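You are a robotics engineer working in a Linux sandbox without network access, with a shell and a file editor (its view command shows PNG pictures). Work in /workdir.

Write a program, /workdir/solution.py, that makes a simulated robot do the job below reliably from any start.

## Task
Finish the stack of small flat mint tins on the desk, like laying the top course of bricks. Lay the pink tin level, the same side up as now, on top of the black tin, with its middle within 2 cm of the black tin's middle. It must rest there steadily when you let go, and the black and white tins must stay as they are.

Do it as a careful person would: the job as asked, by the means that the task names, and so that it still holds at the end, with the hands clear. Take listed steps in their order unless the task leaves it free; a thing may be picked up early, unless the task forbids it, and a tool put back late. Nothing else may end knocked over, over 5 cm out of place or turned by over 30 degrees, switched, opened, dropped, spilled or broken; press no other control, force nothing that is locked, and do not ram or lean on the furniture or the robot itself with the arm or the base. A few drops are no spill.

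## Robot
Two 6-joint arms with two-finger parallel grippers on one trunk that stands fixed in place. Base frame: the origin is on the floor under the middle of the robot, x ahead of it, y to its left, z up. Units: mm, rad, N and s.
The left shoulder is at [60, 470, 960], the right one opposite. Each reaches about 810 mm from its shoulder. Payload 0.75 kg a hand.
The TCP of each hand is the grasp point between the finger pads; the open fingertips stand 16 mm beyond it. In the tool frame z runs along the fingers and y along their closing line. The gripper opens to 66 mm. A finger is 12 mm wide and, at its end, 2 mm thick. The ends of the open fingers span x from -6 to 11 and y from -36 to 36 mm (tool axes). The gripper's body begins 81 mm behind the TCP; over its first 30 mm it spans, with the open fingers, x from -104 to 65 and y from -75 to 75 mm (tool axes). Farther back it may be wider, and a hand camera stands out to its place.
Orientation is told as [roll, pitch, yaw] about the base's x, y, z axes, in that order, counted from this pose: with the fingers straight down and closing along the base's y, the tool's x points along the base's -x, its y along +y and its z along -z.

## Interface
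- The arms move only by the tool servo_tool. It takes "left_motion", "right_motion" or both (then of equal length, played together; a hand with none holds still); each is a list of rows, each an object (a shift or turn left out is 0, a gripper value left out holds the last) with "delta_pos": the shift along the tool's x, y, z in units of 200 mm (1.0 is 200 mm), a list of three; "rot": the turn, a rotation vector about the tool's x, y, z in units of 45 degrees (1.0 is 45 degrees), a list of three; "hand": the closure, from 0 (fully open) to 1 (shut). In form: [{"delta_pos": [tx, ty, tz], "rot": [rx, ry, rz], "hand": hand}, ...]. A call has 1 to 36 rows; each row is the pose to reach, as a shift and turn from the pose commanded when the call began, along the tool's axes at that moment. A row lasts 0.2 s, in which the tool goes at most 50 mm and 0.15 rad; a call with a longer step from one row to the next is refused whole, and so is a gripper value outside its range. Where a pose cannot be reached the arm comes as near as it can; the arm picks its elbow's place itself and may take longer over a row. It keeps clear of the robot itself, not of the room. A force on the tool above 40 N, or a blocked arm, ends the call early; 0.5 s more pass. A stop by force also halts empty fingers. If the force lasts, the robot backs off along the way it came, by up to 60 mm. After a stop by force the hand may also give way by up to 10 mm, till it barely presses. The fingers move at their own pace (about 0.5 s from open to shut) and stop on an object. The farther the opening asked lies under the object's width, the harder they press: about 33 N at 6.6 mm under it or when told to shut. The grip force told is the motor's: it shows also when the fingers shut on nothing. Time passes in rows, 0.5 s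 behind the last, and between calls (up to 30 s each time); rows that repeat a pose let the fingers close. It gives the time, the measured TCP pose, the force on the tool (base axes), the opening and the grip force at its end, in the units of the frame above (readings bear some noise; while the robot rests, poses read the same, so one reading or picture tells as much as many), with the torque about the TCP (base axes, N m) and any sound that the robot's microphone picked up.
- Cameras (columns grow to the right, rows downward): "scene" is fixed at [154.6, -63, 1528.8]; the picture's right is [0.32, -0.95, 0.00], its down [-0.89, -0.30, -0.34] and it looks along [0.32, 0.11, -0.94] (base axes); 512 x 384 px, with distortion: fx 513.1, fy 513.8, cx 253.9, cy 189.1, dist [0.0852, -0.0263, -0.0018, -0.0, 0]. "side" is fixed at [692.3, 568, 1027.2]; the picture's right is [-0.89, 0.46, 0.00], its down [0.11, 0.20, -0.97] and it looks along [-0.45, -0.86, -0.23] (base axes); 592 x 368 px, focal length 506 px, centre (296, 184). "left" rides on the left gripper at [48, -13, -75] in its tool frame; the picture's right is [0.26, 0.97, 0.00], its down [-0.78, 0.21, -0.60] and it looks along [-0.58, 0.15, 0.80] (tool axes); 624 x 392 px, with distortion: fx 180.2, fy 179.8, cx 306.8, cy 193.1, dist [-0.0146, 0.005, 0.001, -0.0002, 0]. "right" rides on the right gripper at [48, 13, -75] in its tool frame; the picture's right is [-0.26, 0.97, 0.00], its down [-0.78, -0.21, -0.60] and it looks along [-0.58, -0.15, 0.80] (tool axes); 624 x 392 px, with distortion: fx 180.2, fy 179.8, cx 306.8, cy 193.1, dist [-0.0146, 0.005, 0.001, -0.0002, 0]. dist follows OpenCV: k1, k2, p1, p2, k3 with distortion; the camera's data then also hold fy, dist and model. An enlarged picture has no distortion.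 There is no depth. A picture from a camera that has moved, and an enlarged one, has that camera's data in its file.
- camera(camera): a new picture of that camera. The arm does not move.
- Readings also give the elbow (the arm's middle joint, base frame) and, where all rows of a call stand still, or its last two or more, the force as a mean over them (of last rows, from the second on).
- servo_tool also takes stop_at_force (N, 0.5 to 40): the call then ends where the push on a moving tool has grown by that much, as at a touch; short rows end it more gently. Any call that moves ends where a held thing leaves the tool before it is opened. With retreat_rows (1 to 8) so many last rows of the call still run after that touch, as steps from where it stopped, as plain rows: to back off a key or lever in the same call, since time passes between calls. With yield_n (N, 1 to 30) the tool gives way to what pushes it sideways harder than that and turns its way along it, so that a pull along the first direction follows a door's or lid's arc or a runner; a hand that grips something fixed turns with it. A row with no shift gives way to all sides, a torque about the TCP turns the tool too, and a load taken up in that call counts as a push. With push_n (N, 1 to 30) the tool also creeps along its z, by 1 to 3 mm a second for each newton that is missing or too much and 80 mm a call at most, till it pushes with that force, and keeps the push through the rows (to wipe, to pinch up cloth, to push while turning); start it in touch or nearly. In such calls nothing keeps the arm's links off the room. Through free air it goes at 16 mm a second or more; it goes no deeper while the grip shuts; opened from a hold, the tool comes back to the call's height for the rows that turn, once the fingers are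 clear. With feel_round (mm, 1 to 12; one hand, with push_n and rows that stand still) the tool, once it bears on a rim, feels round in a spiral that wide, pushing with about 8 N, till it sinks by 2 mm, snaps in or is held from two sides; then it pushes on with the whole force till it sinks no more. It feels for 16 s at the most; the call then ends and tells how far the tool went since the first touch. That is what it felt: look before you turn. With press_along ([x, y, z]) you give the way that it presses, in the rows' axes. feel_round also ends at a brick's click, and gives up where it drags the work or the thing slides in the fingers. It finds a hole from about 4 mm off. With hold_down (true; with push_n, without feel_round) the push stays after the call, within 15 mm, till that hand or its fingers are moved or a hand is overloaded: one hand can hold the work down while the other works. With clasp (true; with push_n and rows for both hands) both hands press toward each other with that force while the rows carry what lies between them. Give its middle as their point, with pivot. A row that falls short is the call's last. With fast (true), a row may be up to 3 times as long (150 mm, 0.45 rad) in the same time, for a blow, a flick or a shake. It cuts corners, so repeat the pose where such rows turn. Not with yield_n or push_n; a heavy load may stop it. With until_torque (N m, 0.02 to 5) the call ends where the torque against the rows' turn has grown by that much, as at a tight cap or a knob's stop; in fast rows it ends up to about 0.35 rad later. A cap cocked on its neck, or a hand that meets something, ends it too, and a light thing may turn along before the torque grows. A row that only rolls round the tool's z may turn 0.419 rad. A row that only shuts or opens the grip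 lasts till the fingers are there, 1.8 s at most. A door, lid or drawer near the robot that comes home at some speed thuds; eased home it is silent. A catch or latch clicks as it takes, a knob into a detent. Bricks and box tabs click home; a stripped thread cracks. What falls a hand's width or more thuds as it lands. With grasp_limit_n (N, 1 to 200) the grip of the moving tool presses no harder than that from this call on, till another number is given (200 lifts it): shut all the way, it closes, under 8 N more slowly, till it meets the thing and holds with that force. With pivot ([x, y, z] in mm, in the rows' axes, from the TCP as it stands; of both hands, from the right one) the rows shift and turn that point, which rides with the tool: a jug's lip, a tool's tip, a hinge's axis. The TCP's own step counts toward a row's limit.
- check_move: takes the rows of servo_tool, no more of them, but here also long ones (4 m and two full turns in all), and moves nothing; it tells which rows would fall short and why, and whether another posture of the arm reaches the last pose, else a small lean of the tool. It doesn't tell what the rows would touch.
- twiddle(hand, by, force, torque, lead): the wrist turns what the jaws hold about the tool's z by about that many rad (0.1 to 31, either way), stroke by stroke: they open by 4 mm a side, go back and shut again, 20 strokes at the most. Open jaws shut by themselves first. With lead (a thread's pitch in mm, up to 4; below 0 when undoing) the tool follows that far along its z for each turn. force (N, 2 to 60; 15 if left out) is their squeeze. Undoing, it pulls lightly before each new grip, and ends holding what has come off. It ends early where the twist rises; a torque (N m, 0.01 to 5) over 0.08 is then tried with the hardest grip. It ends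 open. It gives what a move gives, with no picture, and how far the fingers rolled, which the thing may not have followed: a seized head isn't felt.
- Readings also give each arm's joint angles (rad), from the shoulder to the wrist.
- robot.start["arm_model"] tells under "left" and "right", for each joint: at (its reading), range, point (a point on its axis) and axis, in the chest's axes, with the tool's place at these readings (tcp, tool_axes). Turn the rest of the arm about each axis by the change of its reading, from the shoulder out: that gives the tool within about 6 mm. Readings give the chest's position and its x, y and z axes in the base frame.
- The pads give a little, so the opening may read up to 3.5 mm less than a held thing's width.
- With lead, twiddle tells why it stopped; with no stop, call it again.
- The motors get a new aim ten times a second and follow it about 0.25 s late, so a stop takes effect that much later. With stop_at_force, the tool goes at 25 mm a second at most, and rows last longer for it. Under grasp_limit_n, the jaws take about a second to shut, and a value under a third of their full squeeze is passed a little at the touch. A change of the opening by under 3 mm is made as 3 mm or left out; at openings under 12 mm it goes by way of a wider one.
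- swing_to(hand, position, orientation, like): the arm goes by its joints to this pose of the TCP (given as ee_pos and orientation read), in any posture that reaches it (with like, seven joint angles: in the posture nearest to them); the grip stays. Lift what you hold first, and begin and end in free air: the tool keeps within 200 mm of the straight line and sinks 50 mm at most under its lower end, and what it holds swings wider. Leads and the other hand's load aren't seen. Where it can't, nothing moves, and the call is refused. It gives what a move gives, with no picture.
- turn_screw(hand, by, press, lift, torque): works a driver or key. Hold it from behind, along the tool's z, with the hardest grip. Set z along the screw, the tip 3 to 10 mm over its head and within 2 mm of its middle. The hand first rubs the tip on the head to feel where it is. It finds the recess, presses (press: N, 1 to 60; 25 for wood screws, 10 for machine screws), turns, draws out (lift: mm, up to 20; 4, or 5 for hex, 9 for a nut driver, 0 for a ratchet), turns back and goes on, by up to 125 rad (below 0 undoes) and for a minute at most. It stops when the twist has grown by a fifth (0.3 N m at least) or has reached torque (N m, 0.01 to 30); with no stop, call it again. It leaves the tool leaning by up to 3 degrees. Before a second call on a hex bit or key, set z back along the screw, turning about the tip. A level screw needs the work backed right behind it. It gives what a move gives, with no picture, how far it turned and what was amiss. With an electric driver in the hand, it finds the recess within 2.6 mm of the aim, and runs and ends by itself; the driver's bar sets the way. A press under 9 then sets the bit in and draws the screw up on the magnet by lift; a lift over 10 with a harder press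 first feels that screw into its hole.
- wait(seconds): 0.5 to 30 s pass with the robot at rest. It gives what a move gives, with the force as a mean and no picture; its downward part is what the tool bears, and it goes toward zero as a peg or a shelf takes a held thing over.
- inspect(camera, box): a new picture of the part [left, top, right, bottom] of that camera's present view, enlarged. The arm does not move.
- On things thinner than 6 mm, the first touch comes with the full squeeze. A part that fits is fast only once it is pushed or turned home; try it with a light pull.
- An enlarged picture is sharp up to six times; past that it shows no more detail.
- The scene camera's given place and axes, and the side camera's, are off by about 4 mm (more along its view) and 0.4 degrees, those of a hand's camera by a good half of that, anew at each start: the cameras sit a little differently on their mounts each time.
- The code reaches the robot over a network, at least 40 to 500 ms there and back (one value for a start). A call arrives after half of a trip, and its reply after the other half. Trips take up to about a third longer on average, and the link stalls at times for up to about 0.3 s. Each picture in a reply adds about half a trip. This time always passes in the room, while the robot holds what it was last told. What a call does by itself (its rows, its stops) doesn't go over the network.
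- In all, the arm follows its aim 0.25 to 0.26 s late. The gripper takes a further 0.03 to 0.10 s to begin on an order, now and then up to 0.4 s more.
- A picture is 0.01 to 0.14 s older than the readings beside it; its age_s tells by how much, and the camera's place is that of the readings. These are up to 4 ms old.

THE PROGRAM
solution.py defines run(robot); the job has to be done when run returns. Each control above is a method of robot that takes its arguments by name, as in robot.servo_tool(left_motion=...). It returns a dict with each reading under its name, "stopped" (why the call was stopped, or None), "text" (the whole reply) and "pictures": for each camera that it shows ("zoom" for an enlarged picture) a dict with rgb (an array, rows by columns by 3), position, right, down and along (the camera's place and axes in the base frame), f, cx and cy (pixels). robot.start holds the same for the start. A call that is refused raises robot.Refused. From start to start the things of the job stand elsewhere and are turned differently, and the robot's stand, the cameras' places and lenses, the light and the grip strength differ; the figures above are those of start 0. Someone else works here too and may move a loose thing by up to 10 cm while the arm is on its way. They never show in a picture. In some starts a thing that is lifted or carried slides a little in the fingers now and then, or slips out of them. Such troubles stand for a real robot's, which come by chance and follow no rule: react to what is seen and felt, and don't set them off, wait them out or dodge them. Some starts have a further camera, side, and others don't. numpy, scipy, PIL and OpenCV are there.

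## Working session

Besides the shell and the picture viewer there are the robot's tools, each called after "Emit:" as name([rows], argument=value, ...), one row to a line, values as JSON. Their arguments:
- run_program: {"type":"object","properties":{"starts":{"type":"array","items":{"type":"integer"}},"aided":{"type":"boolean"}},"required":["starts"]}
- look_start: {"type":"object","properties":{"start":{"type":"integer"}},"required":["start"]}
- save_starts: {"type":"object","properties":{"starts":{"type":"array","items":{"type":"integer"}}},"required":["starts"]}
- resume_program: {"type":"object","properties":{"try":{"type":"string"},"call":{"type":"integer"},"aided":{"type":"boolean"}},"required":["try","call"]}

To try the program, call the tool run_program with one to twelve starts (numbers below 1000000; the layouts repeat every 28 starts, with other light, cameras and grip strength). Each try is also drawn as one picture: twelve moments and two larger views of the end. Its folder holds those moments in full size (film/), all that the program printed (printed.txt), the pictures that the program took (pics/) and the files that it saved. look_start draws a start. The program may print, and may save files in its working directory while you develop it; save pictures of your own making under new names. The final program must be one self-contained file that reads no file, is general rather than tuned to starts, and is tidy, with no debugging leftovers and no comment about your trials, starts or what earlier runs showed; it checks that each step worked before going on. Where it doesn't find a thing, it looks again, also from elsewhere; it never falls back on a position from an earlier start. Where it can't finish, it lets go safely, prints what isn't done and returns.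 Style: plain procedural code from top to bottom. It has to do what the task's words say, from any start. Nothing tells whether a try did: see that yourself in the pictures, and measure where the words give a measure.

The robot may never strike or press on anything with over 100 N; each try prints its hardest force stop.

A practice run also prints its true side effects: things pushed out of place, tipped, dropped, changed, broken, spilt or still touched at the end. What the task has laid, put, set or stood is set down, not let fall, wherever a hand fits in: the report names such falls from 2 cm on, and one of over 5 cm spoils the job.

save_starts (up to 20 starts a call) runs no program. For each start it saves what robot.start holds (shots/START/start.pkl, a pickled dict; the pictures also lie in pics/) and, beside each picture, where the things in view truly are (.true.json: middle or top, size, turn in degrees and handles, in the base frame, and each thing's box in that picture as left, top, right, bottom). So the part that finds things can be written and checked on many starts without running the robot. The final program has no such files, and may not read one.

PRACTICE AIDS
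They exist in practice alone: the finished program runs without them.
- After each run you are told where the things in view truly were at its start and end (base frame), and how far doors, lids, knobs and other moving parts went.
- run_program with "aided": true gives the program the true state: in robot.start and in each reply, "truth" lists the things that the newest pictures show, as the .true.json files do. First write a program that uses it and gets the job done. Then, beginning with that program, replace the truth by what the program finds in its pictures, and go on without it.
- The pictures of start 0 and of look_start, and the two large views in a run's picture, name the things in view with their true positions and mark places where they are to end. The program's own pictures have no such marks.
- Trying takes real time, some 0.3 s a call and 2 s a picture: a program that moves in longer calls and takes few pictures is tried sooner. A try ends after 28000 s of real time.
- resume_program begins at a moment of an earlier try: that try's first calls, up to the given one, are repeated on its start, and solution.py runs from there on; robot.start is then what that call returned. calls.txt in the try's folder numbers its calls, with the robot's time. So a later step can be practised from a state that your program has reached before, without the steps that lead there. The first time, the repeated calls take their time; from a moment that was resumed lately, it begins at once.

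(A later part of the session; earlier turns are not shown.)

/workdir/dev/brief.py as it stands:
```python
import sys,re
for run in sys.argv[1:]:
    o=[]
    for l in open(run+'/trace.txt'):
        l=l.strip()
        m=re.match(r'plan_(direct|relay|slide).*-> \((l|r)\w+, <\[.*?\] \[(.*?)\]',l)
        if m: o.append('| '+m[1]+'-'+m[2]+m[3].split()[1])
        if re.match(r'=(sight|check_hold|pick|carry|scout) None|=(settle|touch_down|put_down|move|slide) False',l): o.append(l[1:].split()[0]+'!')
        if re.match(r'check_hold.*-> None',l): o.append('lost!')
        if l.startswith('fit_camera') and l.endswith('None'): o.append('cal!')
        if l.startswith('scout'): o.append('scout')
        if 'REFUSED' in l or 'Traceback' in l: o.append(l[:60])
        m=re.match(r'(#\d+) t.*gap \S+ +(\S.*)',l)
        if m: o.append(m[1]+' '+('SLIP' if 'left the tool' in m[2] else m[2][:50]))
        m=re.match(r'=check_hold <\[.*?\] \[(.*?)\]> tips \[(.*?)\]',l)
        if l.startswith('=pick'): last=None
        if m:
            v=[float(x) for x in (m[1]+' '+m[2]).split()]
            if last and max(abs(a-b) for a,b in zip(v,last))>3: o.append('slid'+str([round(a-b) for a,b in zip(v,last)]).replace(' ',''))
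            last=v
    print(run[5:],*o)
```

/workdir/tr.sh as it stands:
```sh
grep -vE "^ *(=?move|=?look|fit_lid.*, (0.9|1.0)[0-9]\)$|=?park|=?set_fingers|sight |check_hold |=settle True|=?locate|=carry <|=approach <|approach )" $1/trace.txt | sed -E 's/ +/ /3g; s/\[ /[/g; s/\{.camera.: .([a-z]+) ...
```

Emit:
run_program(starts=[10007,20011,30013,40009,50021,60013,70001,80021,90001,110017,120011,130003])

```text
start 10007: the program ran to its end; ended at 131 s after 79 calls; force stops 0; side effects: none; picture: runs/025_start10007/film.png
truly, at the start (base frame, mm): mint tin middle [589.0, 141.0, 732.0], turned 180.0 degrees; mint tin middle [530.0, -90.0, 746.0], turned 180.0 degrees; mint tin middle [530.0, -90.0, 732.0], turned 180.0 degrees; portable speaker volume dial middle [690.0, -19.0, 796.0], turned to 0.0 degrees (shut 0.0, open 180.0); computer mouse middle [730.0, 250.0, 746.0], turned -160.0 degrees
truly, at the end (base frame, mm): mint tin middle [529.0, -91.0, 760.0], turned 179.0 degrees; mint tin middle [530.0, -89.0, 746.0], turned 180.0 degrees; bottle cap middle [540.0, 650.0, 876.0], turned 180.0 degrees; hair clip jaw middle [451.0, 610.0, 732.0], turned to -0.0 degrees (shut 0.0, open 30.0); hair clip middle [450.0, 610.0, 728.0], turned -150.0 degrees; drinking bottle middle [540.0, 650.0, 806.0], turned 180.0 degrees; cup lid middle [460.0, 770.0, 894.0], turned 180.0 degrees; takeaway cup middle [460.0, 770.0, 805.0], turned 180.0 degrees
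truly, parts that move: portable speaker volume dial turns from 0 (shut) to 180 (open) degrees: 0 at the start, 0 to 0 on the way, 0 at the end; hair clip jaw turns from 0 (shut) to 30 (open) degrees: -0 at the start, -0 to -0 on the way, -0 at the end; portable speaker power button slides from 0 (shut) to 2 (open) mm: -0 at the start, -0 to -0 on the way, -0 at the end; laptop lid turns from 0 (shut) to 115 (open) degrees: -0 at the start, -0 to -0 on the way, -0 at the end
Done: the pink tin lies on the black tin.

start 20011: the program ran to its end; ended at 149 s after 83 calls; force stops 0; side effects: none; picture: runs/025_start20011/film.png
truly, at the start (base frame, mm): mint tin middle [472.0, 108.0, 732.0], turned 180.0 degrees; mint tin middle [530.0, -90.0, 746.0], turned 180.0 degrees; mint tin middle [530.0, -90.0, 732.0], turned 180.0 degrees; portable speaker volume dial middle [690.0, -19.0, 796.0], turned to 0.0 degrees (shut 0.0, open 180.0); portable speaker middle [730.0, -15.0, 754.0], turned -175.0 degrees; portable speaker power button middle [790.0, -10.0, 786.0], slid to -0.0 (shut 0.0, open 2.0)
truly, at the end (base frame, mm): mint tin middle [528.0, -89.0, 760.0], turned 180.0 degrees; mint tin middle [530.0, -89.0, 746.0], turned 180.0 degrees; bottle cap middle [540.0, 650.0, 876.0], turned 180.0 degrees; hair clip jaw middle [451.0, 610.0, 732.0], turned to -0.0 degrees (shut 0.0, open 30.0); hair clip middle [450.0, 610.0, 728.0], turned -150.0 degrees; drinking bottle middle [540.0, 650.0, 806.0], turned 180.0 degrees; cup lid middle [460.0, 770.0, 894.0], turned 180.0 degrees; takeaway cup middle [460.0, 770.0, 805.0], turned 180.0 degrees
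truly, parts that move: portable speaker volume dial turns from 0 (shut) to 180 (open) degrees: 0 at the start, 0 to 0 on the way, 0 at the end; portable speaker power button slides from 0 (shut) to 2 (open) mm: -0 at the start, -0 to -0 on the way, -0 at the end; hair clip jaw turns from 0 (shut) to 30 (open) degrees: -0 at the start, -0 to -0 on the way, -0 at the end
Done: the pink tin lies on the black tin.

start 30013: the program ran to its end; ended at 142 s after 83 calls; force stops 0; side effects: none; picture: runs/025_start30013/film.png
truly, at the start (base frame, mm): mint tin middle [517.0, 107.0, 732.0], turned -180.0 degrees; mint tin middle [530.0, -90.0, 746.0], turned -180.0 degrees; mint tin middle [530.0, -90.0, 732.0], turned -180.0 degrees; computer mouse middle [730.0, 250.0, 746.0], turned -160.0 degrees; mouse mat middle [740.0, 220.0, 726.0], turned -176.0 degrees; portable speaker volume dial middle [690.0, -18.0, 796.0], turned to 0.0 degrees (shut 0.0, open 180.0); portable speaker middle [730.0, -15.0, 754.0], turned -175.0 degrees; hair clip jaw middle [451.0, 610.0, 732.0], turned to -0.0 degrees (shut 0.0, open 30.0); hair clip middle [450.0, 610.0, 728.0], turned -150.0 degrees; bottle cap middle [540.0, 650.0, 876.0], turned 180.0 degrees
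truly, at the end (base frame, mm): mint tin middle [529.0, -92.0, 760.0], turned 180.0 degrees; mint tin middle [530.0, -89.0, 746.0], turned 179.0 degrees; bottle cap middle [540.0, 650.0, 876.0], turned 180.0 degrees; hair clip jaw middle [451.0, 610.0, 732.0], turned to -0.0 degrees (shut 0.0, open 30.0); hair clip middle [450.0, 610.0, 728.0], turned -150.0 degrees; drinking bottle middle [540.0, 650.0, 806.0], turned 180.0 degrees; cup lid middle [460.0, 770.0, 894.0], turned 180.0 degrees
truly, parts that move: portable speaker volume dial turns from 0 (shut) to 180 (open) degrees: 0 at the start, 0 to 0 on the way, 0 at the end; hair clip jaw turns from 0 (shut) to 30 (open) degrees: -0 at the start, -0 to -0 on the way, -0 at the end; portable speaker power button slides from 0 (shut) to 2 (open) mm: -0 at the start, -0 to -0 on the way, -0 at the end
Done: the pink tin lies on the black tin.

start 40009: the program ran to its end; ended at 103 s after 59 calls; force stops 0; side effects: none; picture: runs/025_start40009/film.png
truly, at the start (base frame, mm): mint tin middle [517.0, 107.0, 732.0], turned 180.0 degrees; mint tin middle [530.0, -90.0, 746.0], turned 180.0 degrees; mint tin middle [530.0, -90.0, 732.0], turned 180.0 degrees; portable speaker volume dial middle [690.0, -19.0, 796.0], turned to 0.0 degrees (shut 0.0, open 180.0); computer mouse middle [730.0, 250.0, 746.0], turned -160.0 degrees; mouse mat middle [740.0, 220.0, 726.0], turned -176.0 degrees; portable speaker middle [730.0, -15.0, 754.0], turned -175.0 degrees
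truly, at the end (base frame, mm): mint tin middle [531.0, -91.0, 760.0], turned 180.0 degrees; mint tin middle [530.0, -90.0, 746.0], turned 180.0 degrees; bottle cap middle [540.0, 650.0, 876.0], turned 180.0 degrees; hair clip jaw middle [451.0, 610.0, 732.0], turned to -0.0 degrees (shut 0.0, open 30.0); hair clip middle [450.0, 610.0, 728.0], turned -150.0 degrees; drinking bottle middle [540.0, 650.0, 806.0], turned 180.0 degrees
truly, parts that move: portable speaker volume dial turns from 0 (shut) to 180 (open) degrees: 0 at the start, 0 to 0 on the way, 0 at the end; hair clip jaw turns from 0 (shut) to 30 (open) degrees: -0 at the start, -0 to -0 on the way, -0 at the end; portable speaker power button slides from 0 (shut) to 2 (open) mm: -0 at the start, -0 to -0 on the way, -0 at the end
Done: the pink tin lies on the black tin.

start 50021: the program ran to its end; ended at 126 s after 78 calls; force stops 0; side effects: none; picture: runs/025_start50021/film.png
truly, at the start (base frame, mm): mint tin middle [509.0, 199.0, 732.0], turned -180.0 degrees; mint tin middle [530.0, -90.0, 746.0], turned -180.0 degrees; mint tin middle [530.0, -90.0, 732.0], turned -180.0 degrees; portable speaker volume dial middle [690.0, -18.0, 796.0], turned to 0.0 degrees (shut 0.0, open 180.0)
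truly, at the end (base frame, mm): mint tin middle [528.0, -87.0, 760.0], turned -180.0 degrees; mint tin middle [530.0, -90.0, 746.0], turned -180.0 degrees; bottle cap middle [540.0, 650.0, 876.0], turned 180.0 degrees; hair clip jaw middle [451.0, 610.0, 732.0], turned to -0.0 degrees (shut 0.0, open 30.0); hair clip middle [450.0, 610.0, 728.0], turned -150.0 degrees; drinking bottle middle [540.0, 650.0, 806.0], turned 180.0 degrees; cup lid middle [460.0, 770.0, 894.0], turned 180.0 degrees
truly, parts that move: portable speaker volume dial turns from 0 (shut) to 180 (open) degrees: 0 at the start, 0 to 0 on the way, 0 at the end; hair clip jaw turns from 0 (shut) to 30 (open) degrees: -0 at the start, -0 to -0 on the way, -0 at the end; portable speaker power button slides from 0 (shut) to 2 (open) mm: -0 at the start, -0 to -0 on the way, -0 at the end; laptop lid turns from 0 (shut) to 115 (open) degrees: -0 at the start, -0 to -0 on the way, -0 at the end
Done: the pink tin lies on the black tin.

start 60013: the program ran to its end; ended at 154 s after 81 calls; force stops 0; side effects: none; picture: runs/025_start60013/film.png
truly, at the start (base frame, mm): mint tin middle [500.0, 193.0, 732.0], turned -180.0 degrees; mint tin middle [480.0, -90.0, 746.0], turned -180.0 degrees; mint tin middle [480.0, -90.0, 732.0], turned -180.0 degrees; portable speaker volume dial middle [640.0, -18.0, 796.0], turned to 0.0 degrees (shut 0.0, open 180.0); computer mouse middle [680.0, 250.0, 746.0], turned -160.0 degrees; mouse mat middle [690.0, 220.0, 726.0], turned -176.0 degrees; portable speaker middle [680.0, -15.0, 754.0], turned -175.0 degrees; portable speaker power button middle [740.0, -10.0, 786.0], slid to -0.0 (shut 0.0, open 2.0); laptop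 lid middle [736.0, 510.0, 859.0], turned to -0.0 degrees (shut 0.0, open 115.0); laptop middle [737.0, 510.0, 848.0], turned -90.0 degrees; bottle cap middle [490.0, 650.0, 876.0], turned 180.0 degrees; laptop stand middle [729.0, 510.0, 789.0], turned -90.0 degrees; hair clip jaw middle [401.0, 610.0, 732.0], turned to -0.0 degrees (shut 0.0, open 30.0)
truly, at the end (base frame, mm): mint tin middle [485.0, -91.0, 760.0], turned 179.0 degrees; mint tin middle [480.0, -89.0, 746.0], turned 180.0 degrees; bottle cap middle [490.0, 650.0, 876.0], turned 180.0 degrees; hair clip jaw middle [401.0, 610.0, 732.0], turned to -0.0 degrees (shut 0.0, open 30.0); hair clip middle [400.0, 610.0, 728.0], turned -150.0 degrees; drinking bottle middle [490.0, 650.0, 806.0], turned 180.0 degrees; cup lid middle [410.0, 770.0, 894.0], turned 180.0 degrees; takeaway cup middle [410.0, 770.0, 805.0], turned 180.0 degrees; mint tin middle [480.0, -90.0, 732.0], turned 180.0 degrees
truly, parts that move: portable speaker volume dial turns from 0 (shut) to 180 (open) degrees: 0 at the start, 0 to 0 on the way, 0 at the end; portable speaker power button slides from 0 (shut) to 2 (open) mm: -0 at the start, -0 to -0 on the way, -0 at the end; laptop lid turns from 0 (shut) to 115 (open) degrees: -0 at the start, -0 to -0 on the way, -0 at the end; hair clip jaw turns from 0 (shut) to 30 (open) degrees: -0 at the start, -0 to -0 on the way, -0 at the end
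Done: the pink tin lies on the black tin.

start 70001: the program ran to its end; ended at 134 s after 66 calls; force stops 0; side effects: none; picture: runs/025_start70001/film.png
truly, at the start (base frame, mm): mint tin middle [545.0, -66.0, 732.0], turned 180.0 degrees; mint tin middle [480.0, -90.0, 746.0], turned 180.0 degrees; mint tin middle [480.0, -90.0, 732.0], turned 180.0 degrees; portable speaker volume dial middle [640.0, -19.0, 796.0], turned to 0.0 degrees (shut 0.0, open 180.0); portable speaker middle [680.0, -15.0, 754.0], turned -175.0 degrees
truly, at the end (base frame, mm): mint tin middle [480.0, -91.0, 760.0], turned -180.0 degrees; mint tin middle [480.0, -90.0, 746.0], turned 180.0 degrees; bottle cap middle [490.0, 650.0, 876.0], turned 180.0 degrees; hair clip jaw middle [401.0, 610.0, 732.0], turned to -0.0 degrees (shut 0.0, open 30.0); hair clip middle [400.0, 610.0, 728.0], turned -150.0 degrees; drinking bottle middle [490.0, 650.0, 806.0], turned 180.0 degrees; takeaway cup middle [410.0, 770.0, 805.0], turned 180.0 degrees
truly, parts that move: portable speaker volume dial turns from 0 (shut) to 180 (open) degrees: 0 at the start, 0 to 0 on the way, 0 at the end; hair clip jaw turns from 0 (shut) to 30 (open) degrees: -0 at the start, -0 to -0 on the way, -0 at the end; portable speaker power button slides from 0 (shut) to 2 (open) mm: -0 at the start, -0 to -0 on the way, -0 at the end
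Done: the pink tin lies on the black tin.

start 80021: the program ran to its end; ended at 193 s after 111 calls; force stops 0; side effects: none; picture: runs/025_start80021/film.png
truly, at the start (base frame, mm): mint tin middle [517.0, 107.0, 732.0], turned 180.0 degrees; mint tin middle [530.0, -90.0, 746.0], turned 180.0 degrees; mint tin middle [530.0, -90.0, 732.0], turned 180.0 degrees; portable speaker volume dial middle [690.0, -19.0, 796.0], turned to 0.0 degrees (shut 0.0, open 180.0); computer mouse middle [730.0, 250.0, 746.0], turned -160.0 degrees; mouse mat middle [740.0, 220.0, 726.0], turned -176.0 degrees; portable speaker middle [730.0, -15.0, 754.0], turned -175.0 degrees
truly, at the end (base frame, mm): mint tin middle [528.0, -91.0, 760.0], turned -179.0 degrees; mint tin middle [530.0, -90.0, 746.0], turned -180.0 degrees; bottle cap middle [540.0, 650.0, 876.0], turned 180.0 degrees; hair clip jaw middle [451.0, 610.0, 732.0], turned to -0.0 degrees (shut 0.0, open 30.0); hair clip middle [450.0, 610.0, 728.0], turned -150.0 degrees; drinking bottle middle [540.0, 650.0, 806.0], turned 180.0 degrees
truly, parts that move: portable speaker volume dial turns from 0 (shut) to 180 (open) degrees: 0 at the start, 0 to 0 on the way, 0 at the end; hair clip jaw turns from 0 (shut) to 30 (open) degrees: -0 at the start, -0 to -0 on the way, -0 at the end; portable speaker power button slides from 0 (shut) to 2 (open) mm: -0 at the start, -0 to -0 on the way, -0 at the end
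Done: the pink tin lies on the black tin.

start 90001: the program ran to its end; ended at 140 s after 79 calls; force stops 0; side effects: none; picture: runs/025_start90001/film.png
truly, at the start (base frame, mm): mint tin middle [500.0, 193.0, 732.0], turned 180.0 degrees; mint tin middle [480.0, -90.0, 746.0], turned 180.0 degrees; mint tin middle [480.0, -90.0, 732.0], turned 180.0 degrees; portable speaker volume dial middle [640.0, -19.0, 796.0], turned to 0.0 degrees (shut 0.0, open 180.0)
truly, at the end (base frame, mm): mint tin middle [484.0, -90.0, 760.0], turned 179.0 degrees; mint tin middle [480.0, -90.0, 746.0], turned 179.0 degrees; bottle cap middle [490.0, 650.0, 876.0], turned 180.0 degrees; hair clip jaw middle [401.0, 610.0, 732.0], turned to -0.0 degrees (shut 0.0, open 30.0); hair clip middle [400.0, 610.0, 728.0], turned -150.0 degrees; drinking bottle middle [490.0, 650.0, 806.0], turned 180.0 degrees; cup lid middle [410.0, 770.0, 894.0], turned 180.0 degrees; takeaway cup middle [410.0, 770.0, 805.0], turned 180.0 degrees; mint tin middle [480.0, -90.0, 732.0], turned 180.0 degrees
truly, parts that move: portable speaker volume dial turns from 0 (shut) to 180 (open) degrees: 0 at the start, 0 to 0 on the way, 0 at the end; hair clip jaw turns from 0 (shut) to 30 (open) degrees: -0 at the start, -0 to -0 on the way, -0 at the end; portable speaker power button slides from 0 (shut) to 2 (open) mm: -0 at the start, -0 to -0 on the way, -0 at the end; laptop lid turns from 0 (shut) to 115 (open) degrees: -0 at the start, -0 to -0 on the way, -0 at the end
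Done: the pink tin lies on the black tin.

start 110017: the program ran to its end; ended at 157 s after 84 calls; force stops 0; side effects: none; picture: runs/025_start110017/film.png
truly, at the start (base frame, mm): mint tin middle [602.0, 166.0, 732.0], turned 180.0 degrees; mint tin middle [530.0, -90.0, 746.0], turned 180.0 degrees; mint tin middle [530.0, -90.0, 732.0], turned 180.0 degrees; computer mouse middle [730.0, 250.0, 746.0], turned -160.0 degrees; portable speaker volume dial middle [690.0, -19.0, 796.0], turned to 0.0 degrees (shut 0.0, open 180.0); mouse mat middle [740.0, 220.0, 726.0], turned -176.0 degrees; hair clip jaw middle [451.0, 610.0, 732.0], turned to -0.0 degrees (shut 0.0, open 30.0); hair clip middle [450.0, 610.0, 728.0], turned -150.0 degrees; bottle cap middle [540.0, 650.0, 876.0], turned 180.0 degrees
truly, at the end (base frame, mm): mint tin middle [528.0, -90.0, 760.0], turned -179.0 degrees; mint tin middle [530.0, -90.0, 746.0], turned 180.0 degrees; bottle cap middle [540.0, 650.0, 876.0], turned 180.0 degrees; hair clip jaw middle [451.0, 610.0, 732.0], turned to -0.0 degrees (shut 0.0, open 30.0); hair clip middle [450.0, 610.0, 728.0], turned -150.0 degrees; drinking bottle middle [540.0, 650.0, 806.0], turned 180.0 degrees; cup lid middle [460.0, 770.0, 894.0], turned 180.0 degrees
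truly, parts that move: portable speaker volume dial turns from 0 (shut) to 180 (open) degrees: 0 at the start, 0 to 0 on the way, 0 at the end; hair clip jaw turns from 0 (shut) to 30 (open) degrees: -0 at the start, -0 to -0 on the way, -0 at the end; portable speaker power button slides from 0 (shut) to 2 (open) mm: -0 at the start, -0 to -0 on the way, -0 at the end; laptop lid turns from 0 (shut) to 115 (open) degrees: -0 at the start, -0 to -0 on the way, -0 at the end
Done: the pink tin lies on the black tin.

start 120011: the program ran to its end; ended at 151 s after 88 calls; force stops 0; side effects: none; picture: runs/025_start120011/film.png
truly, at the start (base frame, mm): mint tin middle [480.0, 97.0, 732.0], turned 180.0 degrees; mint tin middle [480.0, -90.0, 746.0], turned 180.0 degrees; mint tin middle [480.0, -90.0, 732.0], turned 180.0 degrees; portable speaker volume dial middle [640.0, -19.0, 796.0], turned to 0.0 degrees (shut 0.0, open 180.0); portable speaker middle [680.0, -15.0, 754.0], turned -175.0 degrees; portable speaker power button middle [740.0, -10.0, 786.0], slid to -0.0 (shut 0.0, open 2.0)
truly, at the end (base frame, mm): mint tin middle [481.0, -89.0, 760.0], turned 180.0 degrees; mint tin middle [480.0, -89.0, 746.0], turned 179.0 degrees; bottle cap middle [490.0, 650.0, 876.0], turned 180.0 degrees; hair clip jaw middle [401.0, 610.0, 732.0], turned to -0.0 degrees (shut 0.0, open 30.0); hair clip middle [400.0, 610.0, 728.0], turned -150.0 degrees; drinking bottle middle [490.0, 650.0, 806.0], turned 180.0 degrees; cup lid middle [410.0, 770.0, 894.0], turned 180.0 degrees; takeaway cup middle [410.0, 770.0, 805.0], turned 180.0 degrees; mint tin middle [480.0, -90.0, 732.0], turned 180.0 degrees
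truly, parts that move: portable speaker volume dial turns from 0 (shut) to 180 (open) degrees: 0 at the start, 0 to 0 on the way, 0 at the end; portable speaker power button slides from 0 (shut) to 2 (open) mm: -0 at the start, -0 to -0 on the way, -0 at the end; hair clip jaw turns from 0 (shut) to 30 (open) degrees: -0 at the start, -0 to -0 on the way, -0 at the end
Done: the pink tin lies on the black tin.

start 130003: the program ran to its end; ended at 142 s after 78 calls; force stops 0; side effects: none; picture: runs/025_start130003/film.png
truly, at the start (base frame, mm): mint tin middle [534.0, 152.0, 732.0], turned 180.0 degrees; mint tin middle [480.0, -90.0, 746.0], turned 180.0 degrees; computer mouse middle [680.0, 250.0, 746.0], turned -160.0 degrees; mouse mat middle [690.0, 220.0, 726.0], turned -176.0 degrees; mint tin middle [480.0, -90.0, 732.0], turned 180.0 degrees; laptop lid middle [736.0, 510.0, 859.0], turned to -0.0 degrees (shut 0.0, open 115.0); laptop middle [737.0, 510.0, 848.0], turned -90.0 degrees; laptop stand middle [729.0, 510.0, 789.0], turned -90.0 degrees; bottle cap middle [490.0, 650.0, 876.0], turned 180.0 degrees; drinking bottle middle [490.0, 650.0, 806.0], turned 180.0 degrees; hair clip jaw middle [401.0, 610.0, 732.0], turned to -0.0 degrees (shut 0.0, open 30.0); hair clip middle [400.0, 610.0, 728.0], turned -150.0 degrees; portable speaker volume dial middle [640.0, -19.0, 796.0], turned to 0.0 degrees (shut 0.0, open 180.0); portable speaker middle [680.0, -15.0, 754.0], turned -175.0 degrees; portable speaker power button middle [740.0, -10.0, 786.0], slid to -0.0 (shut 0.0, open 2.0); lens rinse bottle middle [840.0, 70.0, 807.0], turned -100.0 degrees
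truly, at the end (base frame, mm): mint tin middle [479.0, -91.0, 760.0], turned 179.0 degrees; mint tin middle [478.0, -90.0, 746.0], turned -180.0 degrees; bottle cap middle [490.0, 650.0, 876.0], turned 180.0 degrees; hair clip jaw middle [401.0, 610.0, 732.0], turned to -0.0 degrees (shut 0.0, open 30.0); hair clip middle [400.0, 610.0, 728.0], turned -150.0 degrees; drinking bottle middle [490.0, 650.0, 806.0], turned 180.0 degrees; cup lid middle [410.0, 770.0, 894.0], turned 180.0 degrees; takeaway cup middle [410.0, 770.0, 805.0], turned 180.0 degrees
truly, parts that move: laptop lid turns from 0 (shut) to 115 (open) degrees: -0 at the start, -0 to -0 on the way, -0 at the end; hair clip jaw turns from 0 (shut) to 30 (open) degrees: -0 at the start, -0 to -0 on the way, -0 at the end; portable speaker volume dial turns from 0 (shut) to 180 (open) degrees: 0 at the start, 0 to 0 on the way, 0 at the end; portable speaker power button slides from 0 (shut) to 2 (open) mm: -0 at the start, -0 to -0 on the way, -0 at the end
Done: the pink tin lies on the black tin.
```

```bash
cd /workdir && python dev/brief.py runs/025_* | cut -c1-260
```

```text
025_start10007 | relay-l30. slid[0,0,0,0,0,6] | direct-r35.
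025_start110017 | relay-l35. | direct-r35.
025_start120011 | relay-l15. sight! sight! pick! | relay-l15. | direct-r25.
025_start130003 | relay-l15. slid[1,2,0,0,0,6] | direct-r25.
025_start20011 | relay-l20. | direct-r35.
025_start30013 | relay-l25. | direct-r35. slid[1,3,0,0,0,5]
025_start40009 | relay-l20. sight! sight! pick! | direct-r30.
025_start50021 | relay-l25. | direct-r35.
025_start60013 | relay-l15. | direct-r25.
025_start70001 | slide-r21.3 | direct-r30.
025_start80021 | relay-l25. sight! sight! pick! | slide-l19.7 | relay-l35. | direct-r35.
025_start90001 | relay-l20. | direct-r25.
```

```bash
cd /workdir && sh tr.sh runs/025_start130003 190 | tail -42
```

```text
    touch_down  right 22
      #64 t117.0 r rows 5 at [479.4, -99.4, 772.0] [1.4 24.3 -87.7] F [4.7, 1.9, 4.0] gap 48.9/33.1 
      #65 t118.8 r rows 5 at [478.2, -99.5, 771.5] [1.2 24.3 -87.9] F [-6.4, -5.3, 5.4] gap 48.9/33.4 
      #66 t120.5 r rows 5 at [477.8, -99.1, 771.2] [1. 24.5 -88. ] F [-3.9, -2.6, 8.5] gap 48.9/32.6 
      #67 t122.2 r rows 5 at [477.1, -99.8, 769.5] [0.7 24.3 -88.3] F [-13.2, -9.2, 9.6] gap 48.9/33.0 
    =touch_down True
        #68 inspect right 
    =check_hold <[-0.2 10. 5.1] [-0.3 23.5 89.8]> tips [-0.1 1.3 -8.6] tin <[477.6 -89.4 764.7] [-2. -0.3 179.3]>
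    let_go  right
      #69 t124.2 r rows 4 at [477.0, -99.8, 769.4] [0.7 24.2 -88.3] F [-5.8, -4.3, 1.6] gap 48.9/32.9 
        #70 t125.9 r rows 4 at [477.3, -100.0, 769.3] [1. 24.1 -87.8] F [8.5, 5.7, 0.5] gap 65.8/0.0 
        #71 t128.9 r rows 11 at [477.9, -98.9, 797.6] [1.1 24.2 -87.6] F [2.4, 1.4, -8.7] gap 65.8/0.0 
    =let_go None
  =put_down True
=transfer True
survey  (left, right) <[488.5 -86.8 750.6] [0. 0. -180.]>
      #72 t131.8 r rows 11 at [476.9, -99.3, 879.9] [1. 24.1 -87.4] F [-3.9, -2.5, -9.7] gap 65.8/0.0 
      #73 t137.2 r rows 23 at [298.5, -402.3, 1006.6] [1.2 -2.1 2.3] F [11.7, 4.0, 3.4] gap 65.8/0.0 
  #74 camera scene 
    #75 inspect scene 
    #76 inspect scene 
    fit_lid {} black <[760. -8. 751.] [0. 0. 96.]> True -> (<[751.3 -3.8 779.7] [-8.3 -0.9 94.4]>, 0.00)
    fit_lid {} black <[760. -10. 751.] [0. 0. 90.]> True -> (<[749.4 -2.9 785.1] [-6.2 -0.9 94.3]>, 0.00)
    fit_lid {} black <[760. -8. 751.] [-28.6 0. 96. ]> True -> (<[757. -6.8 763.7] [-23. -5.9 97.2]>, 0.00)
    fit_lid {} black <[760. -8. 751.] [28.6 0. 96. ]> True -> (<[753.3 -7. 755.5] [-17.3 -6.1 100.4]>, 0.00)
    fit_lid {} black <[760. -8. 751.] [-0. -28.6 96. ]> True -> (<[750.7 -3.6 781.6] [-6.4 -0. 94. ]>, 0.00)
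    fit_lid {} black <[760. -8. 751.] [0. 28.6 96. ]> True -> (<[757.1 -6.6 763.6] [-19.5 23.2 85.6]>, 0.00)
    #77 inspect scene 
    fit_lid {} black <[628. -20. 751.] [0. 0. -86.]> True -> (<[617.6 -11.2 802.4] [0.2 13.4 -84.4]>, 0.00)
    fit_lid {} black <[628. -20. 751.] [0. 0. -80.]> True -> (<[617.5 -12.6 794.9] [-11.1 16.1 -83.8]>, 0.00)
    fit_lid {} black <[628. -20. 751.] [-28.6 0. -86. ]> True -> (<[632.1 -28.4 697.1] [-21.5 -2.7 -85.9]>, 0.00)
    fit_lid {} black <[628. -20. 751.] [28.6 0. -86. ]> True -> (<[641.4 -37.4 652.6] [32.3 -14.5 -88. ]>, 0.00)
    fit_lid {} black <[628. -20. 751.] [0. -28.6 -86. ]> True -> (<[619.4 -14. 786.4] [27.5 -28.4 -91.5]>, 0.00)
    fit_lid {} black <[628. -20. 751.] [0. 28.6 -86. ]> True -> (<[614.9 -6.7 815. ] [-4.8 30.8 -80.1]>, 0.00)
    #78 inspect scene 
    fit_lid {} black <[759.8 -8.1 751. ] [0. 0. 94.]> True -> (<[750.3 -3.4 782.3] [-7.7 -0.3 94.4]>, 0.00)
    fit_lid {} black <[726. -12. 751.] [0. 0. 100.]> True -> (<[826.2 -61.5 411.7] [4.4 11.3 94. ]>, 0.00)
    fit_lid {} black <[759.8 -8.1 751. ] [-28.6 0. 94. ]> True -> (<[738.7 0.5 810.3] [-17.2 -12.9 99.1]>, 0.00)
    fit_lid {} black <[759.8 -8.1 751. ] [28.6 0. 94. ]> True -> (<[754.4 -7.5 753. ] [-10.5 -4.3 97.7]>, 0.00)
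    fit_lid {} black <[759.8 -8.1 751. ] [0. -28.6 94. ]> True -> (<[756.3 -6.5 765.6] [-15.7 -4.9 96. ]>, 0.00)
    fit_lid {} black <[759.8 -8.1 751. ] [0. 28.6 94. ]> True -> (<[756. -6.2 766.5] [-16.8 23.9 85.7]>, 0.00)
=survey (<[487.2 -87.2 764.6] [0. 0. 179.3]>, <[488.5 -86.8 750.6] [0. 0. -180.]>, {})
```

```bash
cd /workdir && cp dev/core.py dev/core_v5.py && cp dev/core.py solution.py && python -c "import solution; print('imports ok')" && (python -m pyflakes solution.py 2>&1 | head); awk 'length>110' solution.py | wc -l; grep -n -i "open(\|pickle\|truth\|print(\|debug\|trial\|TODO" solution.py
python - <<'EOF'
import ast,re
src=open('/workdir/solution.py').read(); t=ast.parse(src)
names=[n.name for n in t.body if isinstance(n,ast.FunctionDef)]
for n in t.body:
    if isinstance(n,ast.Assign):
        names+=[x.id for tg in n.targets for x in ast.walk(tg) if isinstance(x,ast.Name)]
used={x.id for x in ast.walk(t) if isinstance(x,ast.Name) and isinstance(x.ctx,ast.Load)}
print('unused top-level names:',[n for n in names if n not in used])
for f in t.body:
    if isinstance(f,ast.FunctionDef):
        u={x.id for x in ast.walk(f) if isinstance(x,ast.Name) and isinstance(x.ctx,ast.Load)}
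        s={x.id for x in ast.walk(f) if isinstance(x,ast.Name) and isinstance(x.ctx,ast.Store)}|{a.arg for a in f.args.args}
        if s-u-{'_'}: print(f.name,'unused:',s-u-{'_'})
EOF
```

```text
imports ok
python3.13: No module named pyflakes
0
1013:            print("Not done: the lids of the pink and the black tin were not both found.")
1019:            print("Done: the pink tin lies on the black tin.")
1027:    print(f"Not done: the pink tin is {distance:.0f} mm from its place on the black tin.")
unused top-level names: ['run']
```

Emit:
run_program(starts=[280000,280002,280003,280004,280006,280007,280008,280010,280012,280014,280016,280018])

```text
start 280000: the program ran to its end; ended at 232 s after 112 calls; force stops 0; side effects: none; picture: runs/026_start280000/film.png
truly, at the start (base frame, mm): mint tin middle [454.0, 42.0, 732.0], turned -180.0 degrees; mint tin middle [480.0, -90.0, 746.0], turned -180.0 degrees; mint tin middle [480.0, -90.0, 732.0], turned -180.0 degrees; portable speaker volume dial middle [640.0, -18.0, 796.0], turned to 0.0 degrees (shut 0.0, open 180.0); portable speaker middle [680.0, -15.0, 754.0], turned -175.0 degrees; computer mouse middle [680.0, 250.0, 746.0], turned -160.0 degrees; mouse mat middle [690.0, 220.0, 726.0], turned -176.0 degrees
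truly, at the end (base frame, mm): mint tin middle [478.0, -90.0, 760.0], turned -180.0 degrees; mint tin middle [479.0, -89.0, 746.0], turned 179.0 degrees; bottle cap middle [490.0, 650.0, 876.0], turned 180.0 degrees; hair clip jaw middle [401.0, 610.0, 732.0], turned to -0.0 degrees (shut 0.0, open 30.0); hair clip middle [400.0, 610.0, 728.0], turned -150.0 degrees; drinking bottle middle [490.0, 650.0, 806.0], turned 180.0 degrees; takeaway cup middle [410.0, 770.0, 805.0], turned 180.0 degrees
truly, parts that move: portable speaker volume dial turns from 0 (shut) to 180 (open) degrees: 0 at the start, 0 to 0 on the way, 0 at the end; hair clip jaw turns from 0 (shut) to 30 (open) degrees: -0 at the start, -0 to -0 on the way, -0 at the end
Done: the pink tin lies on the black tin.

start 280002: the program ran to its end; ended at 205 s after 104 calls; force stops 0; side effects: none; picture: runs/026_start280002/film.png
truly, at the start (base frame, mm): mint tin middle [431.0, 94.0, 732.0], turned 180.0 degrees; mint tin middle [530.0, -90.0, 746.0], turned 180.0 degrees; mint tin middle [530.0, -90.0, 732.0], turned 180.0 degrees; portable speaker volume dial middle [690.0, -19.0, 796.0], turned to 0.0 degrees (shut 0.0, open 180.0); portable speaker middle [730.0, -15.0, 754.0], turned -175.0 degrees; computer mouse middle [730.0, 250.0, 746.0], turned -160.0 degrees; mouse mat middle [740.0, 220.0, 726.0], turned -176.0 degrees; portable speaker power button middle [790.0, -10.0, 786.0], slid to -0.0 (shut 0.0, open 2.0)
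truly, at the end (base frame, mm): mint tin middle [532.0, -90.0, 760.0], turned 179.0 degrees; mint tin middle [531.0, -90.0, 746.0], turned 179.0 degrees; hair clip jaw middle [451.0, 610.0, 732.0], turned to -0.0 degrees (shut 0.0, open 30.0); hair clip middle [450.0, 610.0, 728.0], turned -150.0 degrees; drinking bottle middle [540.0, 650.0, 806.0], turned 180.0 degrees; cup lid middle [460.0, 770.0, 894.0], turned 180.0 degrees; takeaway cup middle [460.0, 770.0, 805.0], turned 180.0 degrees
truly, parts that move: portable speaker volume dial turns from 0 (shut) to 180 (open) degrees: 0 at the start, 0 to 0 on the way, 0 at the end; portable speaker power button slides from 0 (shut) to 2 (open) mm: -0 at the start, -0 to -0 on the way, -0 at the end; hair clip jaw turns from 0 (shut) to 30 (open) degrees: -0 at the start, -0 to -0 on the way, -0 at the end
Done: the pink tin lies on the black tin.

start 280003: the program ran to its end; ended at 162 s after 94 calls; force stops 0; side effects: none; picture: runs/026_start280003/film.png
truly, at the start (base frame, mm): mint tin middle [480.0, 97.0, 732.0], turned -180.0 degrees; mint tin middle [480.0, -90.0, 746.0], turned -180.0 degrees; mint tin middle [480.0, -90.0, 732.0], turned -180.0 degrees; portable speaker volume dial middle [640.0, -18.0, 796.0], turned to 0.0 degrees (shut 0.0, open 180.0); portable speaker middle [680.0, -15.0, 754.0], turned -175.0 degrees; computer mouse middle [680.0, 250.0, 746.0], turned -160.0 degrees; mouse mat middle [690.0, 220.0, 726.0], turned -176.0 degrees; portable speaker power button middle [740.0, -10.0, 786.0], slid to -0.0 (shut 0.0, open 2.0)
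truly, at the end (base frame, mm): mint tin middle [483.0, -92.0, 760.0], turned 179.0 degrees; mint tin middle [480.0, -90.0, 746.0], turned 180.0 degrees; bottle cap middle [490.0, 650.0, 876.0], turned 180.0 degrees; hair clip jaw middle [401.0, 610.0, 732.0], turned to -0.0 degrees (shut 0.0, open 30.0); hair clip middle [400.0, 610.0, 728.0], turned -150.0 degrees; drinking bottle middle [490.0, 650.0, 806.0], turned 180.0 degrees; cup lid middle [410.0, 770.0, 894.0], turned 180.0 degrees; takeaway cup middle [410.0, 770.0, 805.0], turned 180.0 degrees; mint tin middle [480.0, -90.0, 732.0], turned 180.0 degrees
truly, parts that move: portable speaker volume dial turns from 0 (shut) to 180 (open) degrees: 0 at the start, 0 to 0 on the way, 0 at the end; portable speaker power button slides from 0 (shut) to 2 (open) mm: -0 at the start, -0 to -0 on the way, -0 at the end; hair clip jaw turns from 0 (shut) to 30 (open) degrees: -0 at the start, -0 to -0 on the way, -0 at the end
Done: the pink tin lies on the black tin.

start 280004: the program ran to its end; ended at 135 s after 83 calls; force stops 0; side effects: none; picture: runs/026_start280004/film.png
truly, at the start (base frame, mm): mint tin middle [485.0, 129.0, 732.0], turned 180.0 degrees; mint tin middle [480.0, -90.0, 746.0], turned 180.0 degrees; mint tin middle [480.0, -90.0, 732.0], turned 180.0 degrees; portable speaker volume dial middle [640.0, -19.0, 796.0], turned to 0.0 degrees (shut 0.0, open 180.0); portable speaker middle [680.0, -15.0, 754.0], turned -175.0 degrees; portable speaker power button middle [740.0, -10.0, 786.0], slid to -0.0 (shut 0.0, open 2.0); computer mouse middle [680.0, 250.0, 746.0], turned -160.0 degrees
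truly, at the end (base frame, mm): mint tin middle [480.0, -89.0, 760.0], turned 180.0 degrees; mint tin middle [479.0, -90.0, 746.0], turned 180.0 degrees; bottle cap middle [490.0, 650.0, 876.0], turned 180.0 degrees; hair clip jaw middle [401.0, 610.0, 732.0], turned to -0.0 degrees (shut 0.0, open 30.0); hair clip middle [400.0, 610.0, 728.0], turned -150.0 degrees; drinking bottle middle [490.0, 650.0, 806.0], turned 180.0 degrees; cup lid middle [410.0, 770.0, 894.0], turned 180.0 degrees; takeaway cup middle [410.0, 770.0, 805.0], turned 180.0 degrees
truly, parts that move: portable speaker volume dial turns from 0 (shut) to 180 (open) degrees: 0 at the start, 0 to 0 on the way, 0 at the end; portable speaker power button slides from 0 (shut) to 2 (open) mm: -0 at the start, -0 to -0 on the way, -0 at the end; hair clip jaw turns from 0 (shut) to 30 (open) degrees: -0 at the start, -0 to -0 on the way, -0 at the end; laptop lid turns from 0 (shut) to 115 (open) degrees: -0 at the start, -0 to -0 on the way, -0 at the end
Done: the pink tin lies on the black tin.

start 280006: the program ran to its end; ended at 115 s after 62 calls; force stops 0; side effects: none; picture: runs/026_start280006/film.png
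truly, at the start (base frame, mm): mint tin middle [441.0, -20.0, 732.0], turned 180.0 degrees; mint tin middle [530.0, -90.0, 746.0], turned 180.0 degrees; mint tin middle [530.0, -90.0, 732.0], turned 180.0 degrees; portable speaker volume dial middle [690.0, -19.0, 796.0], turned to 0.0 degrees (shut 0.0, open 180.0); computer mouse middle [730.0, 250.0, 746.0], turned -160.0 degrees; portable speaker middle [730.0, -15.0, 754.0], turned -175.0 degrees; mouse mat middle [740.0, 220.0, 726.0], turned -176.0 degrees
truly, at the end (base frame, mm): mint tin middle [528.0, -89.0, 760.0], turned 180.0 degrees; mint tin middle [529.0, -89.0, 746.0], turned 180.0 degrees; bottle cap middle [540.0, 650.0, 876.0], turned 180.0 degrees; hair clip jaw middle [451.0, 610.0, 732.0], turned to -0.0 degrees (shut 0.0, open 30.0); hair clip middle [450.0, 610.0, 728.0], turned -150.0 degrees; drinking bottle middle [540.0, 650.0, 806.0], turned 180.0 degrees; cup lid middle [460.0, 770.0, 894.0], turned 180.0 degrees
truly, parts that move: portable speaker volume dial turns from 0 (shut) to 180 (open) degrees: 0 at the start, 0 to 0 on the way, 0 at the end; hair clip jaw turns from 0 (shut) to 30 (open) degrees: -0 at the start, -0 to -0 on the way, -0 at the end; portable speaker power button slides from 0 (shut) to 2 (open) mm: -0 at the start, -0 to -0 on the way, -0 at the end
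Done: the pink tin lies on the black tin.

start 280007: the program ran to its end; ended at 142 s after 77 calls; force stops 0; side effects: none; picture: runs/026_start280007/film.png
truly, at the start (base frame, mm): mint tin middle [546.0, 137.0, 732.0], turned 180.0 degrees; mint tin middle [530.0, -90.0, 746.0], turned 180.0 degrees; mint tin middle [530.0, -90.0, 732.0], turned 180.0 degrees; portable speaker volume dial middle [690.0, -19.0, 796.0], turned to 0.0 degrees (shut 0.0, open 180.0); computer mouse middle [730.0, 250.0, 746.0], turned -160.0 degrees; mouse mat middle [740.0, 220.0, 726.0], turned -176.0 degrees; portable speaker middle [730.0, -15.0, 754.0], turned -175.0 degrees
truly, at the end (base frame, mm): mint tin middle [529.0, -92.0, 760.0], turned -180.0 degrees; mint tin middle [530.0, -90.0, 746.0], turned 180.0 degrees; bottle cap middle [540.0, 650.0, 876.0], turned 180.0 degrees; drinking bottle middle [540.0, 650.0, 806.0], turned 180.0 degrees; cup lid middle [460.0, 770.0, 894.0], turned 180.0 degrees
truly, parts that move: portable speaker volume dial turns from 0 (shut) to 180 (open) degrees: 0 at the start, 0 to 0 on the way, 0 at the end; portable speaker power button slides from 0 (shut) to 2 (open) mm: -0 at the start, -0 to -0 on the way, -0 at the end; laptop lid turns from 0 (shut) to 115 (open) degrees: -0 at the start, -0 to -0 on the way, -0 at the end
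Done: the pink tin lies on the black tin.

start 280008: the program ran to its end; ended at 143 s after 78 calls; force stops 0; side effects: none; picture: runs/026_start280008/film.png
truly, at the start (base frame, mm): mint tin middle [536.0, 39.0, 732.0], turned 180.0 degrees; mint tin middle [530.0, -90.0, 746.0], turned 180.0 degrees; mint tin middle [530.0, -90.0, 732.0], turned 180.0 degrees; portable speaker volume dial middle [690.0, -19.0, 796.0], turned to 0.0 degrees (shut 0.0, open 180.0); computer mouse middle [730.0, 250.0, 746.0], turned -160.0 degrees; portable speaker middle [730.0, -15.0, 754.0], turned -175.0 degrees; mouse mat middle [740.0, 220.0, 726.0], turned -176.0 degrees; portable speaker power button middle [790.0, -10.0, 786.0], slid to -0.0 (shut 0.0, open 2.0)
truly, at the end (base frame, mm): mint tin middle [531.0, -92.0, 760.0], turned 178.0 degrees; mint tin middle [530.0, -90.0, 746.0], turned 179.0 degrees; bottle cap middle [540.0, 650.0, 876.0], turned 180.0 degrees; hair clip jaw middle [451.0, 610.0, 732.0], turned to -0.0 degrees (shut 0.0, open 30.0); hair clip middle [450.0, 610.0, 728.0], turned -150.0 degrees; drinking bottle middle [540.0, 650.0, 806.0], turned 180.0 degrees; cup lid middle [460.0, 770.0, 894.0], turned 180.0 degrees; takeaway cup middle [460.0, 770.0, 805.0], turned 180.0 degrees
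truly, parts that move: portable speaker volume dial turns from 0 (shut) to 180 (open) degrees: 0 at the start, 0 to 0 on the way, 0 at the end; portable speaker power button slides from 0 (shut) to 2 (open) mm: -0 at the start, -0 to -0 on the way, -0 at the end; hair clip jaw turns from 0 (shut) to 30 (open) degrees: -0 at the start, -0 to -0 on the way, -0 at the end; laptop lid turns from 0 (shut) to 115 (open) degrees: -0 at the start, -0 to -0 on the way, -0 at the end
Done: the pink tin lies on the black tin.

start 280010: the program ran to its end; ended at 74 s after 48 calls; force stops 0; side effects: none; picture: runs/026_start280010/film.png
truly, at the start (base frame, mm): mint tin middle [405.0, 39.0, 732.0], turned 180.0 degrees; mint tin middle [480.0, -90.0, 746.0], turned 180.0 degrees; mint tin middle [480.0, -90.0, 732.0], turned 180.0 degrees; portable speaker volume dial middle [640.0, -19.0, 796.0], turned to 0.0 degrees (shut 0.0, open 180.0)
truly, at the end (base frame, mm): mint tin middle [478.0, -88.0, 760.0], turned -180.0 degrees; mint tin middle [480.0, -90.0, 746.0], turned 180.0 degrees; bottle cap middle [490.0, 650.0, 876.0], turned 180.0 degrees; hair clip jaw middle [401.0, 610.0, 732.0], turned to -0.0 degrees (shut 0.0, open 30.0); hair clip middle [400.0, 610.0, 728.0], turned -150.0 degrees; drinking bottle middle [490.0, 650.0, 806.0], turned 180.0 degrees; cup lid middle [410.0, 770.0, 894.0], turned 180.0 degrees; takeaway cup middle [410.0, 770.0, 805.0], turned 180.0 degrees
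truly, parts that move: portable speaker volume dial turns from 0 (shut) to 180 (open) degrees: 0 at the start, 0 to 0 on the way, 0 at the end; hair clip jaw turns from 0 (shut) to 30 (open) degrees: -0 at the start, -0 to -0 on the way, -0 at the end; portable speaker power button slides from 0 (shut) to 2 (open) mm: -0 at the start, -0 to -0 on the way, -0 at the end
Done: the pink tin lies on the black tin.

start 280012: the program ran to its end; ended at 381 s after 200 calls; force stops 0; side effects: none; picture: runs/026_start280012/film.png
truly, at the start (base frame, mm): mint tin middle [541.0, 29.0, 732.0], turned 180.0 degrees; mint tin middle [480.0, -90.0, 746.0], turned 180.0 degrees; mint tin middle [480.0, -90.0, 732.0], turned 180.0 degrees; portable speaker volume dial middle [640.0, -19.0, 796.0], turned to 0.0 degrees (shut 0.0, open 180.0); computer mouse middle [680.0, 250.0, 746.0], turned -160.0 degrees; mouse mat middle [690.0, 220.0, 726.0], turned -176.0 degrees; portable speaker middle [680.0, -15.0, 754.0], turned -175.0 degrees; portable speaker power button middle [740.0, -10.0, 786.0], slid to -0.0 (shut 0.0, open 2.0)
truly, at the end (base frame, mm): mint tin middle [481.0, -92.0, 760.0], turned -180.0 degrees; mint tin middle [480.0, -89.0, 746.0], turned 180.0 degrees; bottle cap middle [490.0, 650.0, 876.0], turned 180.0 degrees; hair clip jaw middle [401.0, 610.0, 732.0], turned to -0.0 degrees (shut 0.0, open 30.0); hair clip middle [400.0, 610.0, 728.0], turned -150.0 degrees; drinking bottle middle [490.0, 650.0, 806.0], turned 180.0 degrees; takeaway cup middle [410.0, 770.0, 805.0], turned 180.0 degrees
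truly, parts that move: portable speaker volume dial turns from 0 (shut) to 180 (open) degrees: 0 at the start, 0 to 0 on the way, 0 at the end; portable speaker power button slides from 0 (shut) to 2 (open) mm: -0 at the start, -0 to -0 on the way, -0 at the end; hair clip jaw turns from 0 (shut) to 30 (open) degrees: -0 at the start, -0 to -0 on the way, -0 at the end; laptop lid turns from 0 (shut) to 115 (open) degrees: -0 at the start, -0 to -0 on the way, -0 at the end
Done: the pink tin lies on the black tin.

start 280014: the program ran to its end; ended at 121 s after 55 calls; force stops 0; side effects: none; picture: runs/026_start280014/film.png
truly, at the start (base frame, mm): mint tin middle [477.0, 34.0, 732.0], turned 180.0 degrees; mint tin middle [530.0, -90.0, 746.0], turned 180.0 degrees; mint tin middle [530.0, -90.0, 732.0], turned 180.0 degrees; portable speaker volume dial middle [690.0, -19.0, 796.0], turned to 0.0 degrees (shut 0.0, open 180.0); computer mouse middle [730.0, 250.0, 746.0], turned -160.0 degrees; portable speaker middle [730.0, -15.0, 754.0], turned -175.0 degrees; mouse mat middle [740.0, 220.0, 726.0], turned -176.0 degrees
truly, at the end (base frame, mm): mint tin middle [533.0, -92.0, 760.0], turned 179.0 degrees; mint tin middle [530.0, -90.0, 746.0], turned 179.0 degrees; bottle cap middle [540.0, 650.0, 876.0], turned 180.0 degrees; hair clip jaw middle [451.0, 610.0, 732.0], turned to -0.0 degrees (shut 0.0, open 30.0); hair clip middle [450.0, 610.0, 728.0], turned -150.0 degrees; drinking bottle middle [540.0, 650.0, 806.0], turned 180.0 degrees; cup lid middle [460.0, 770.0, 894.0], turned 180.0 degrees
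truly, parts that move: portable speaker volume dial turns from 0 (shut) to 180 (open) degrees: 0 at the start, 0 to 0 on the way, 0 at the end; hair clip jaw turns from 0 (shut) to 30 (open) degrees: -0 at the start, -0 to -0 on the way, -0 at the end; portable speaker power button slides from 0 (shut) to 2 (open) mm: -0 at the start, -0 to -0 on the way, -0 at the end
Done: the pink tin lies on the black tin.

start 280016: the program ran to its end; ended at 130 s after 82 calls; force stops 0; side effects: none; picture: runs/026_start280016/film.png
truly, at the start (base frame, mm): mint tin middle [398.0, 138.0, 732.0], turned 180.0 degrees; mint tin middle [480.0, -90.0, 746.0], turned 180.0 degrees; mint tin middle [480.0, -90.0, 732.0], turned 180.0 degrees; portable speaker volume dial middle [640.0, -19.0, 796.0], turned to 0.0 degrees (shut 0.0, open 180.0); computer mouse middle [680.0, 250.0, 746.0], turned -160.0 degrees; mouse mat middle [690.0, 220.0, 726.0], turned -176.0 degrees; portable speaker middle [680.0, -15.0, 754.0], turned -175.0 degrees; portable speaker power button middle [740.0, -10.0, 786.0], slid to -0.0 (shut 0.0, open 2.0)
truly, at the end (base frame, mm): mint tin middle [480.0, -88.0, 760.0], turned 180.0 degrees; mint tin middle [480.0, -90.0, 746.0], turned 180.0 degrees; bottle cap middle [490.0, 650.0, 876.0], turned 180.0 degrees; hair clip jaw middle [401.0, 610.0, 732.0], turned to -0.0 degrees (shut 0.0, open 30.0); hair clip middle [400.0, 610.0, 728.0], turned -150.0 degrees; drinking bottle middle [490.0, 650.0, 806.0], turned 180.0 degrees; takeaway cup middle [410.0, 770.0, 805.0], turned 180.0 degrees; mint tin middle [480.0, -90.0, 732.0], turned 180.0 degrees
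truly, parts that move: portable speaker volume dial turns from 0 (shut) to 180 (open) degrees: 0 at the start, 0 to 0 on the way, 0 at the end; portable speaker power button slides from 0 (shut) to 2 (open) mm: -0 at the start, -0 to -0 on the way, -0 at the end; hair clip jaw turns from 0 (shut) to 30 (open) degrees: -0 at the start, -0 to -0 on the way, -0 at the end
Done: the pink tin lies on the black tin.

start 280018: the program ran to its end; ended at 172 s after 81 calls; force stops 0; side effects: none; picture: runs/026_start280018/film.png
truly, at the start (base frame, mm): mint tin middle [422.0, 169.0, 732.0], turned -180.0 degrees; mint tin middle [480.0, -90.0, 746.0], turned -180.0 degrees; mint tin middle [480.0, -90.0, 732.0], turned -180.0 degrees; portable speaker volume dial middle [640.0, -18.0, 796.0], turned to 0.0 degrees (shut 0.0, open 180.0); computer mouse middle [680.0, 250.0, 746.0], turned -160.0 degrees; mouse mat middle [690.0, 220.0, 726.0], turned -176.0 degrees; portable speaker middle [680.0, -15.0, 754.0], turned -175.0 degrees
truly, at the end (base frame, mm): mint tin middle [480.0, -88.0, 760.0], turned 180.0 degrees; mint tin middle [481.0, -89.0, 746.0], turned 179.0 degrees; bottle cap middle [490.0, 650.0, 876.0], turned 180.0 degrees; hair clip jaw middle [401.0, 610.0, 732.0], turned to -0.0 degrees (shut 0.0, open 30.0); hair clip middle [400.0, 610.0, 728.0], turned -150.0 degrees; drinking bottle middle [490.0, 650.0, 806.0], turned 180.0 degrees; cup lid middle [410.0, 770.0, 894.0], turned 180.0 degrees; takeaway cup middle [410.0, 770.0, 805.0], turned 180.0 degrees
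truly, parts that move: portable speaker volume dial turns from 0 (shut) to 180 (open) degrees: 0 at the start, 0 to 0 on the way, 0 at the end; hair clip jaw turns from 0 (shut) to 30 (open) degrees: -0 at the start, -0 to -0 on the way, -0 at the end; portable speaker power button slides from 0 (shut) to 2 (open) mm: -0 at the start, -0 to -0 on the way, -0 at the end
Done: the pink tin lies on the black tin.
```

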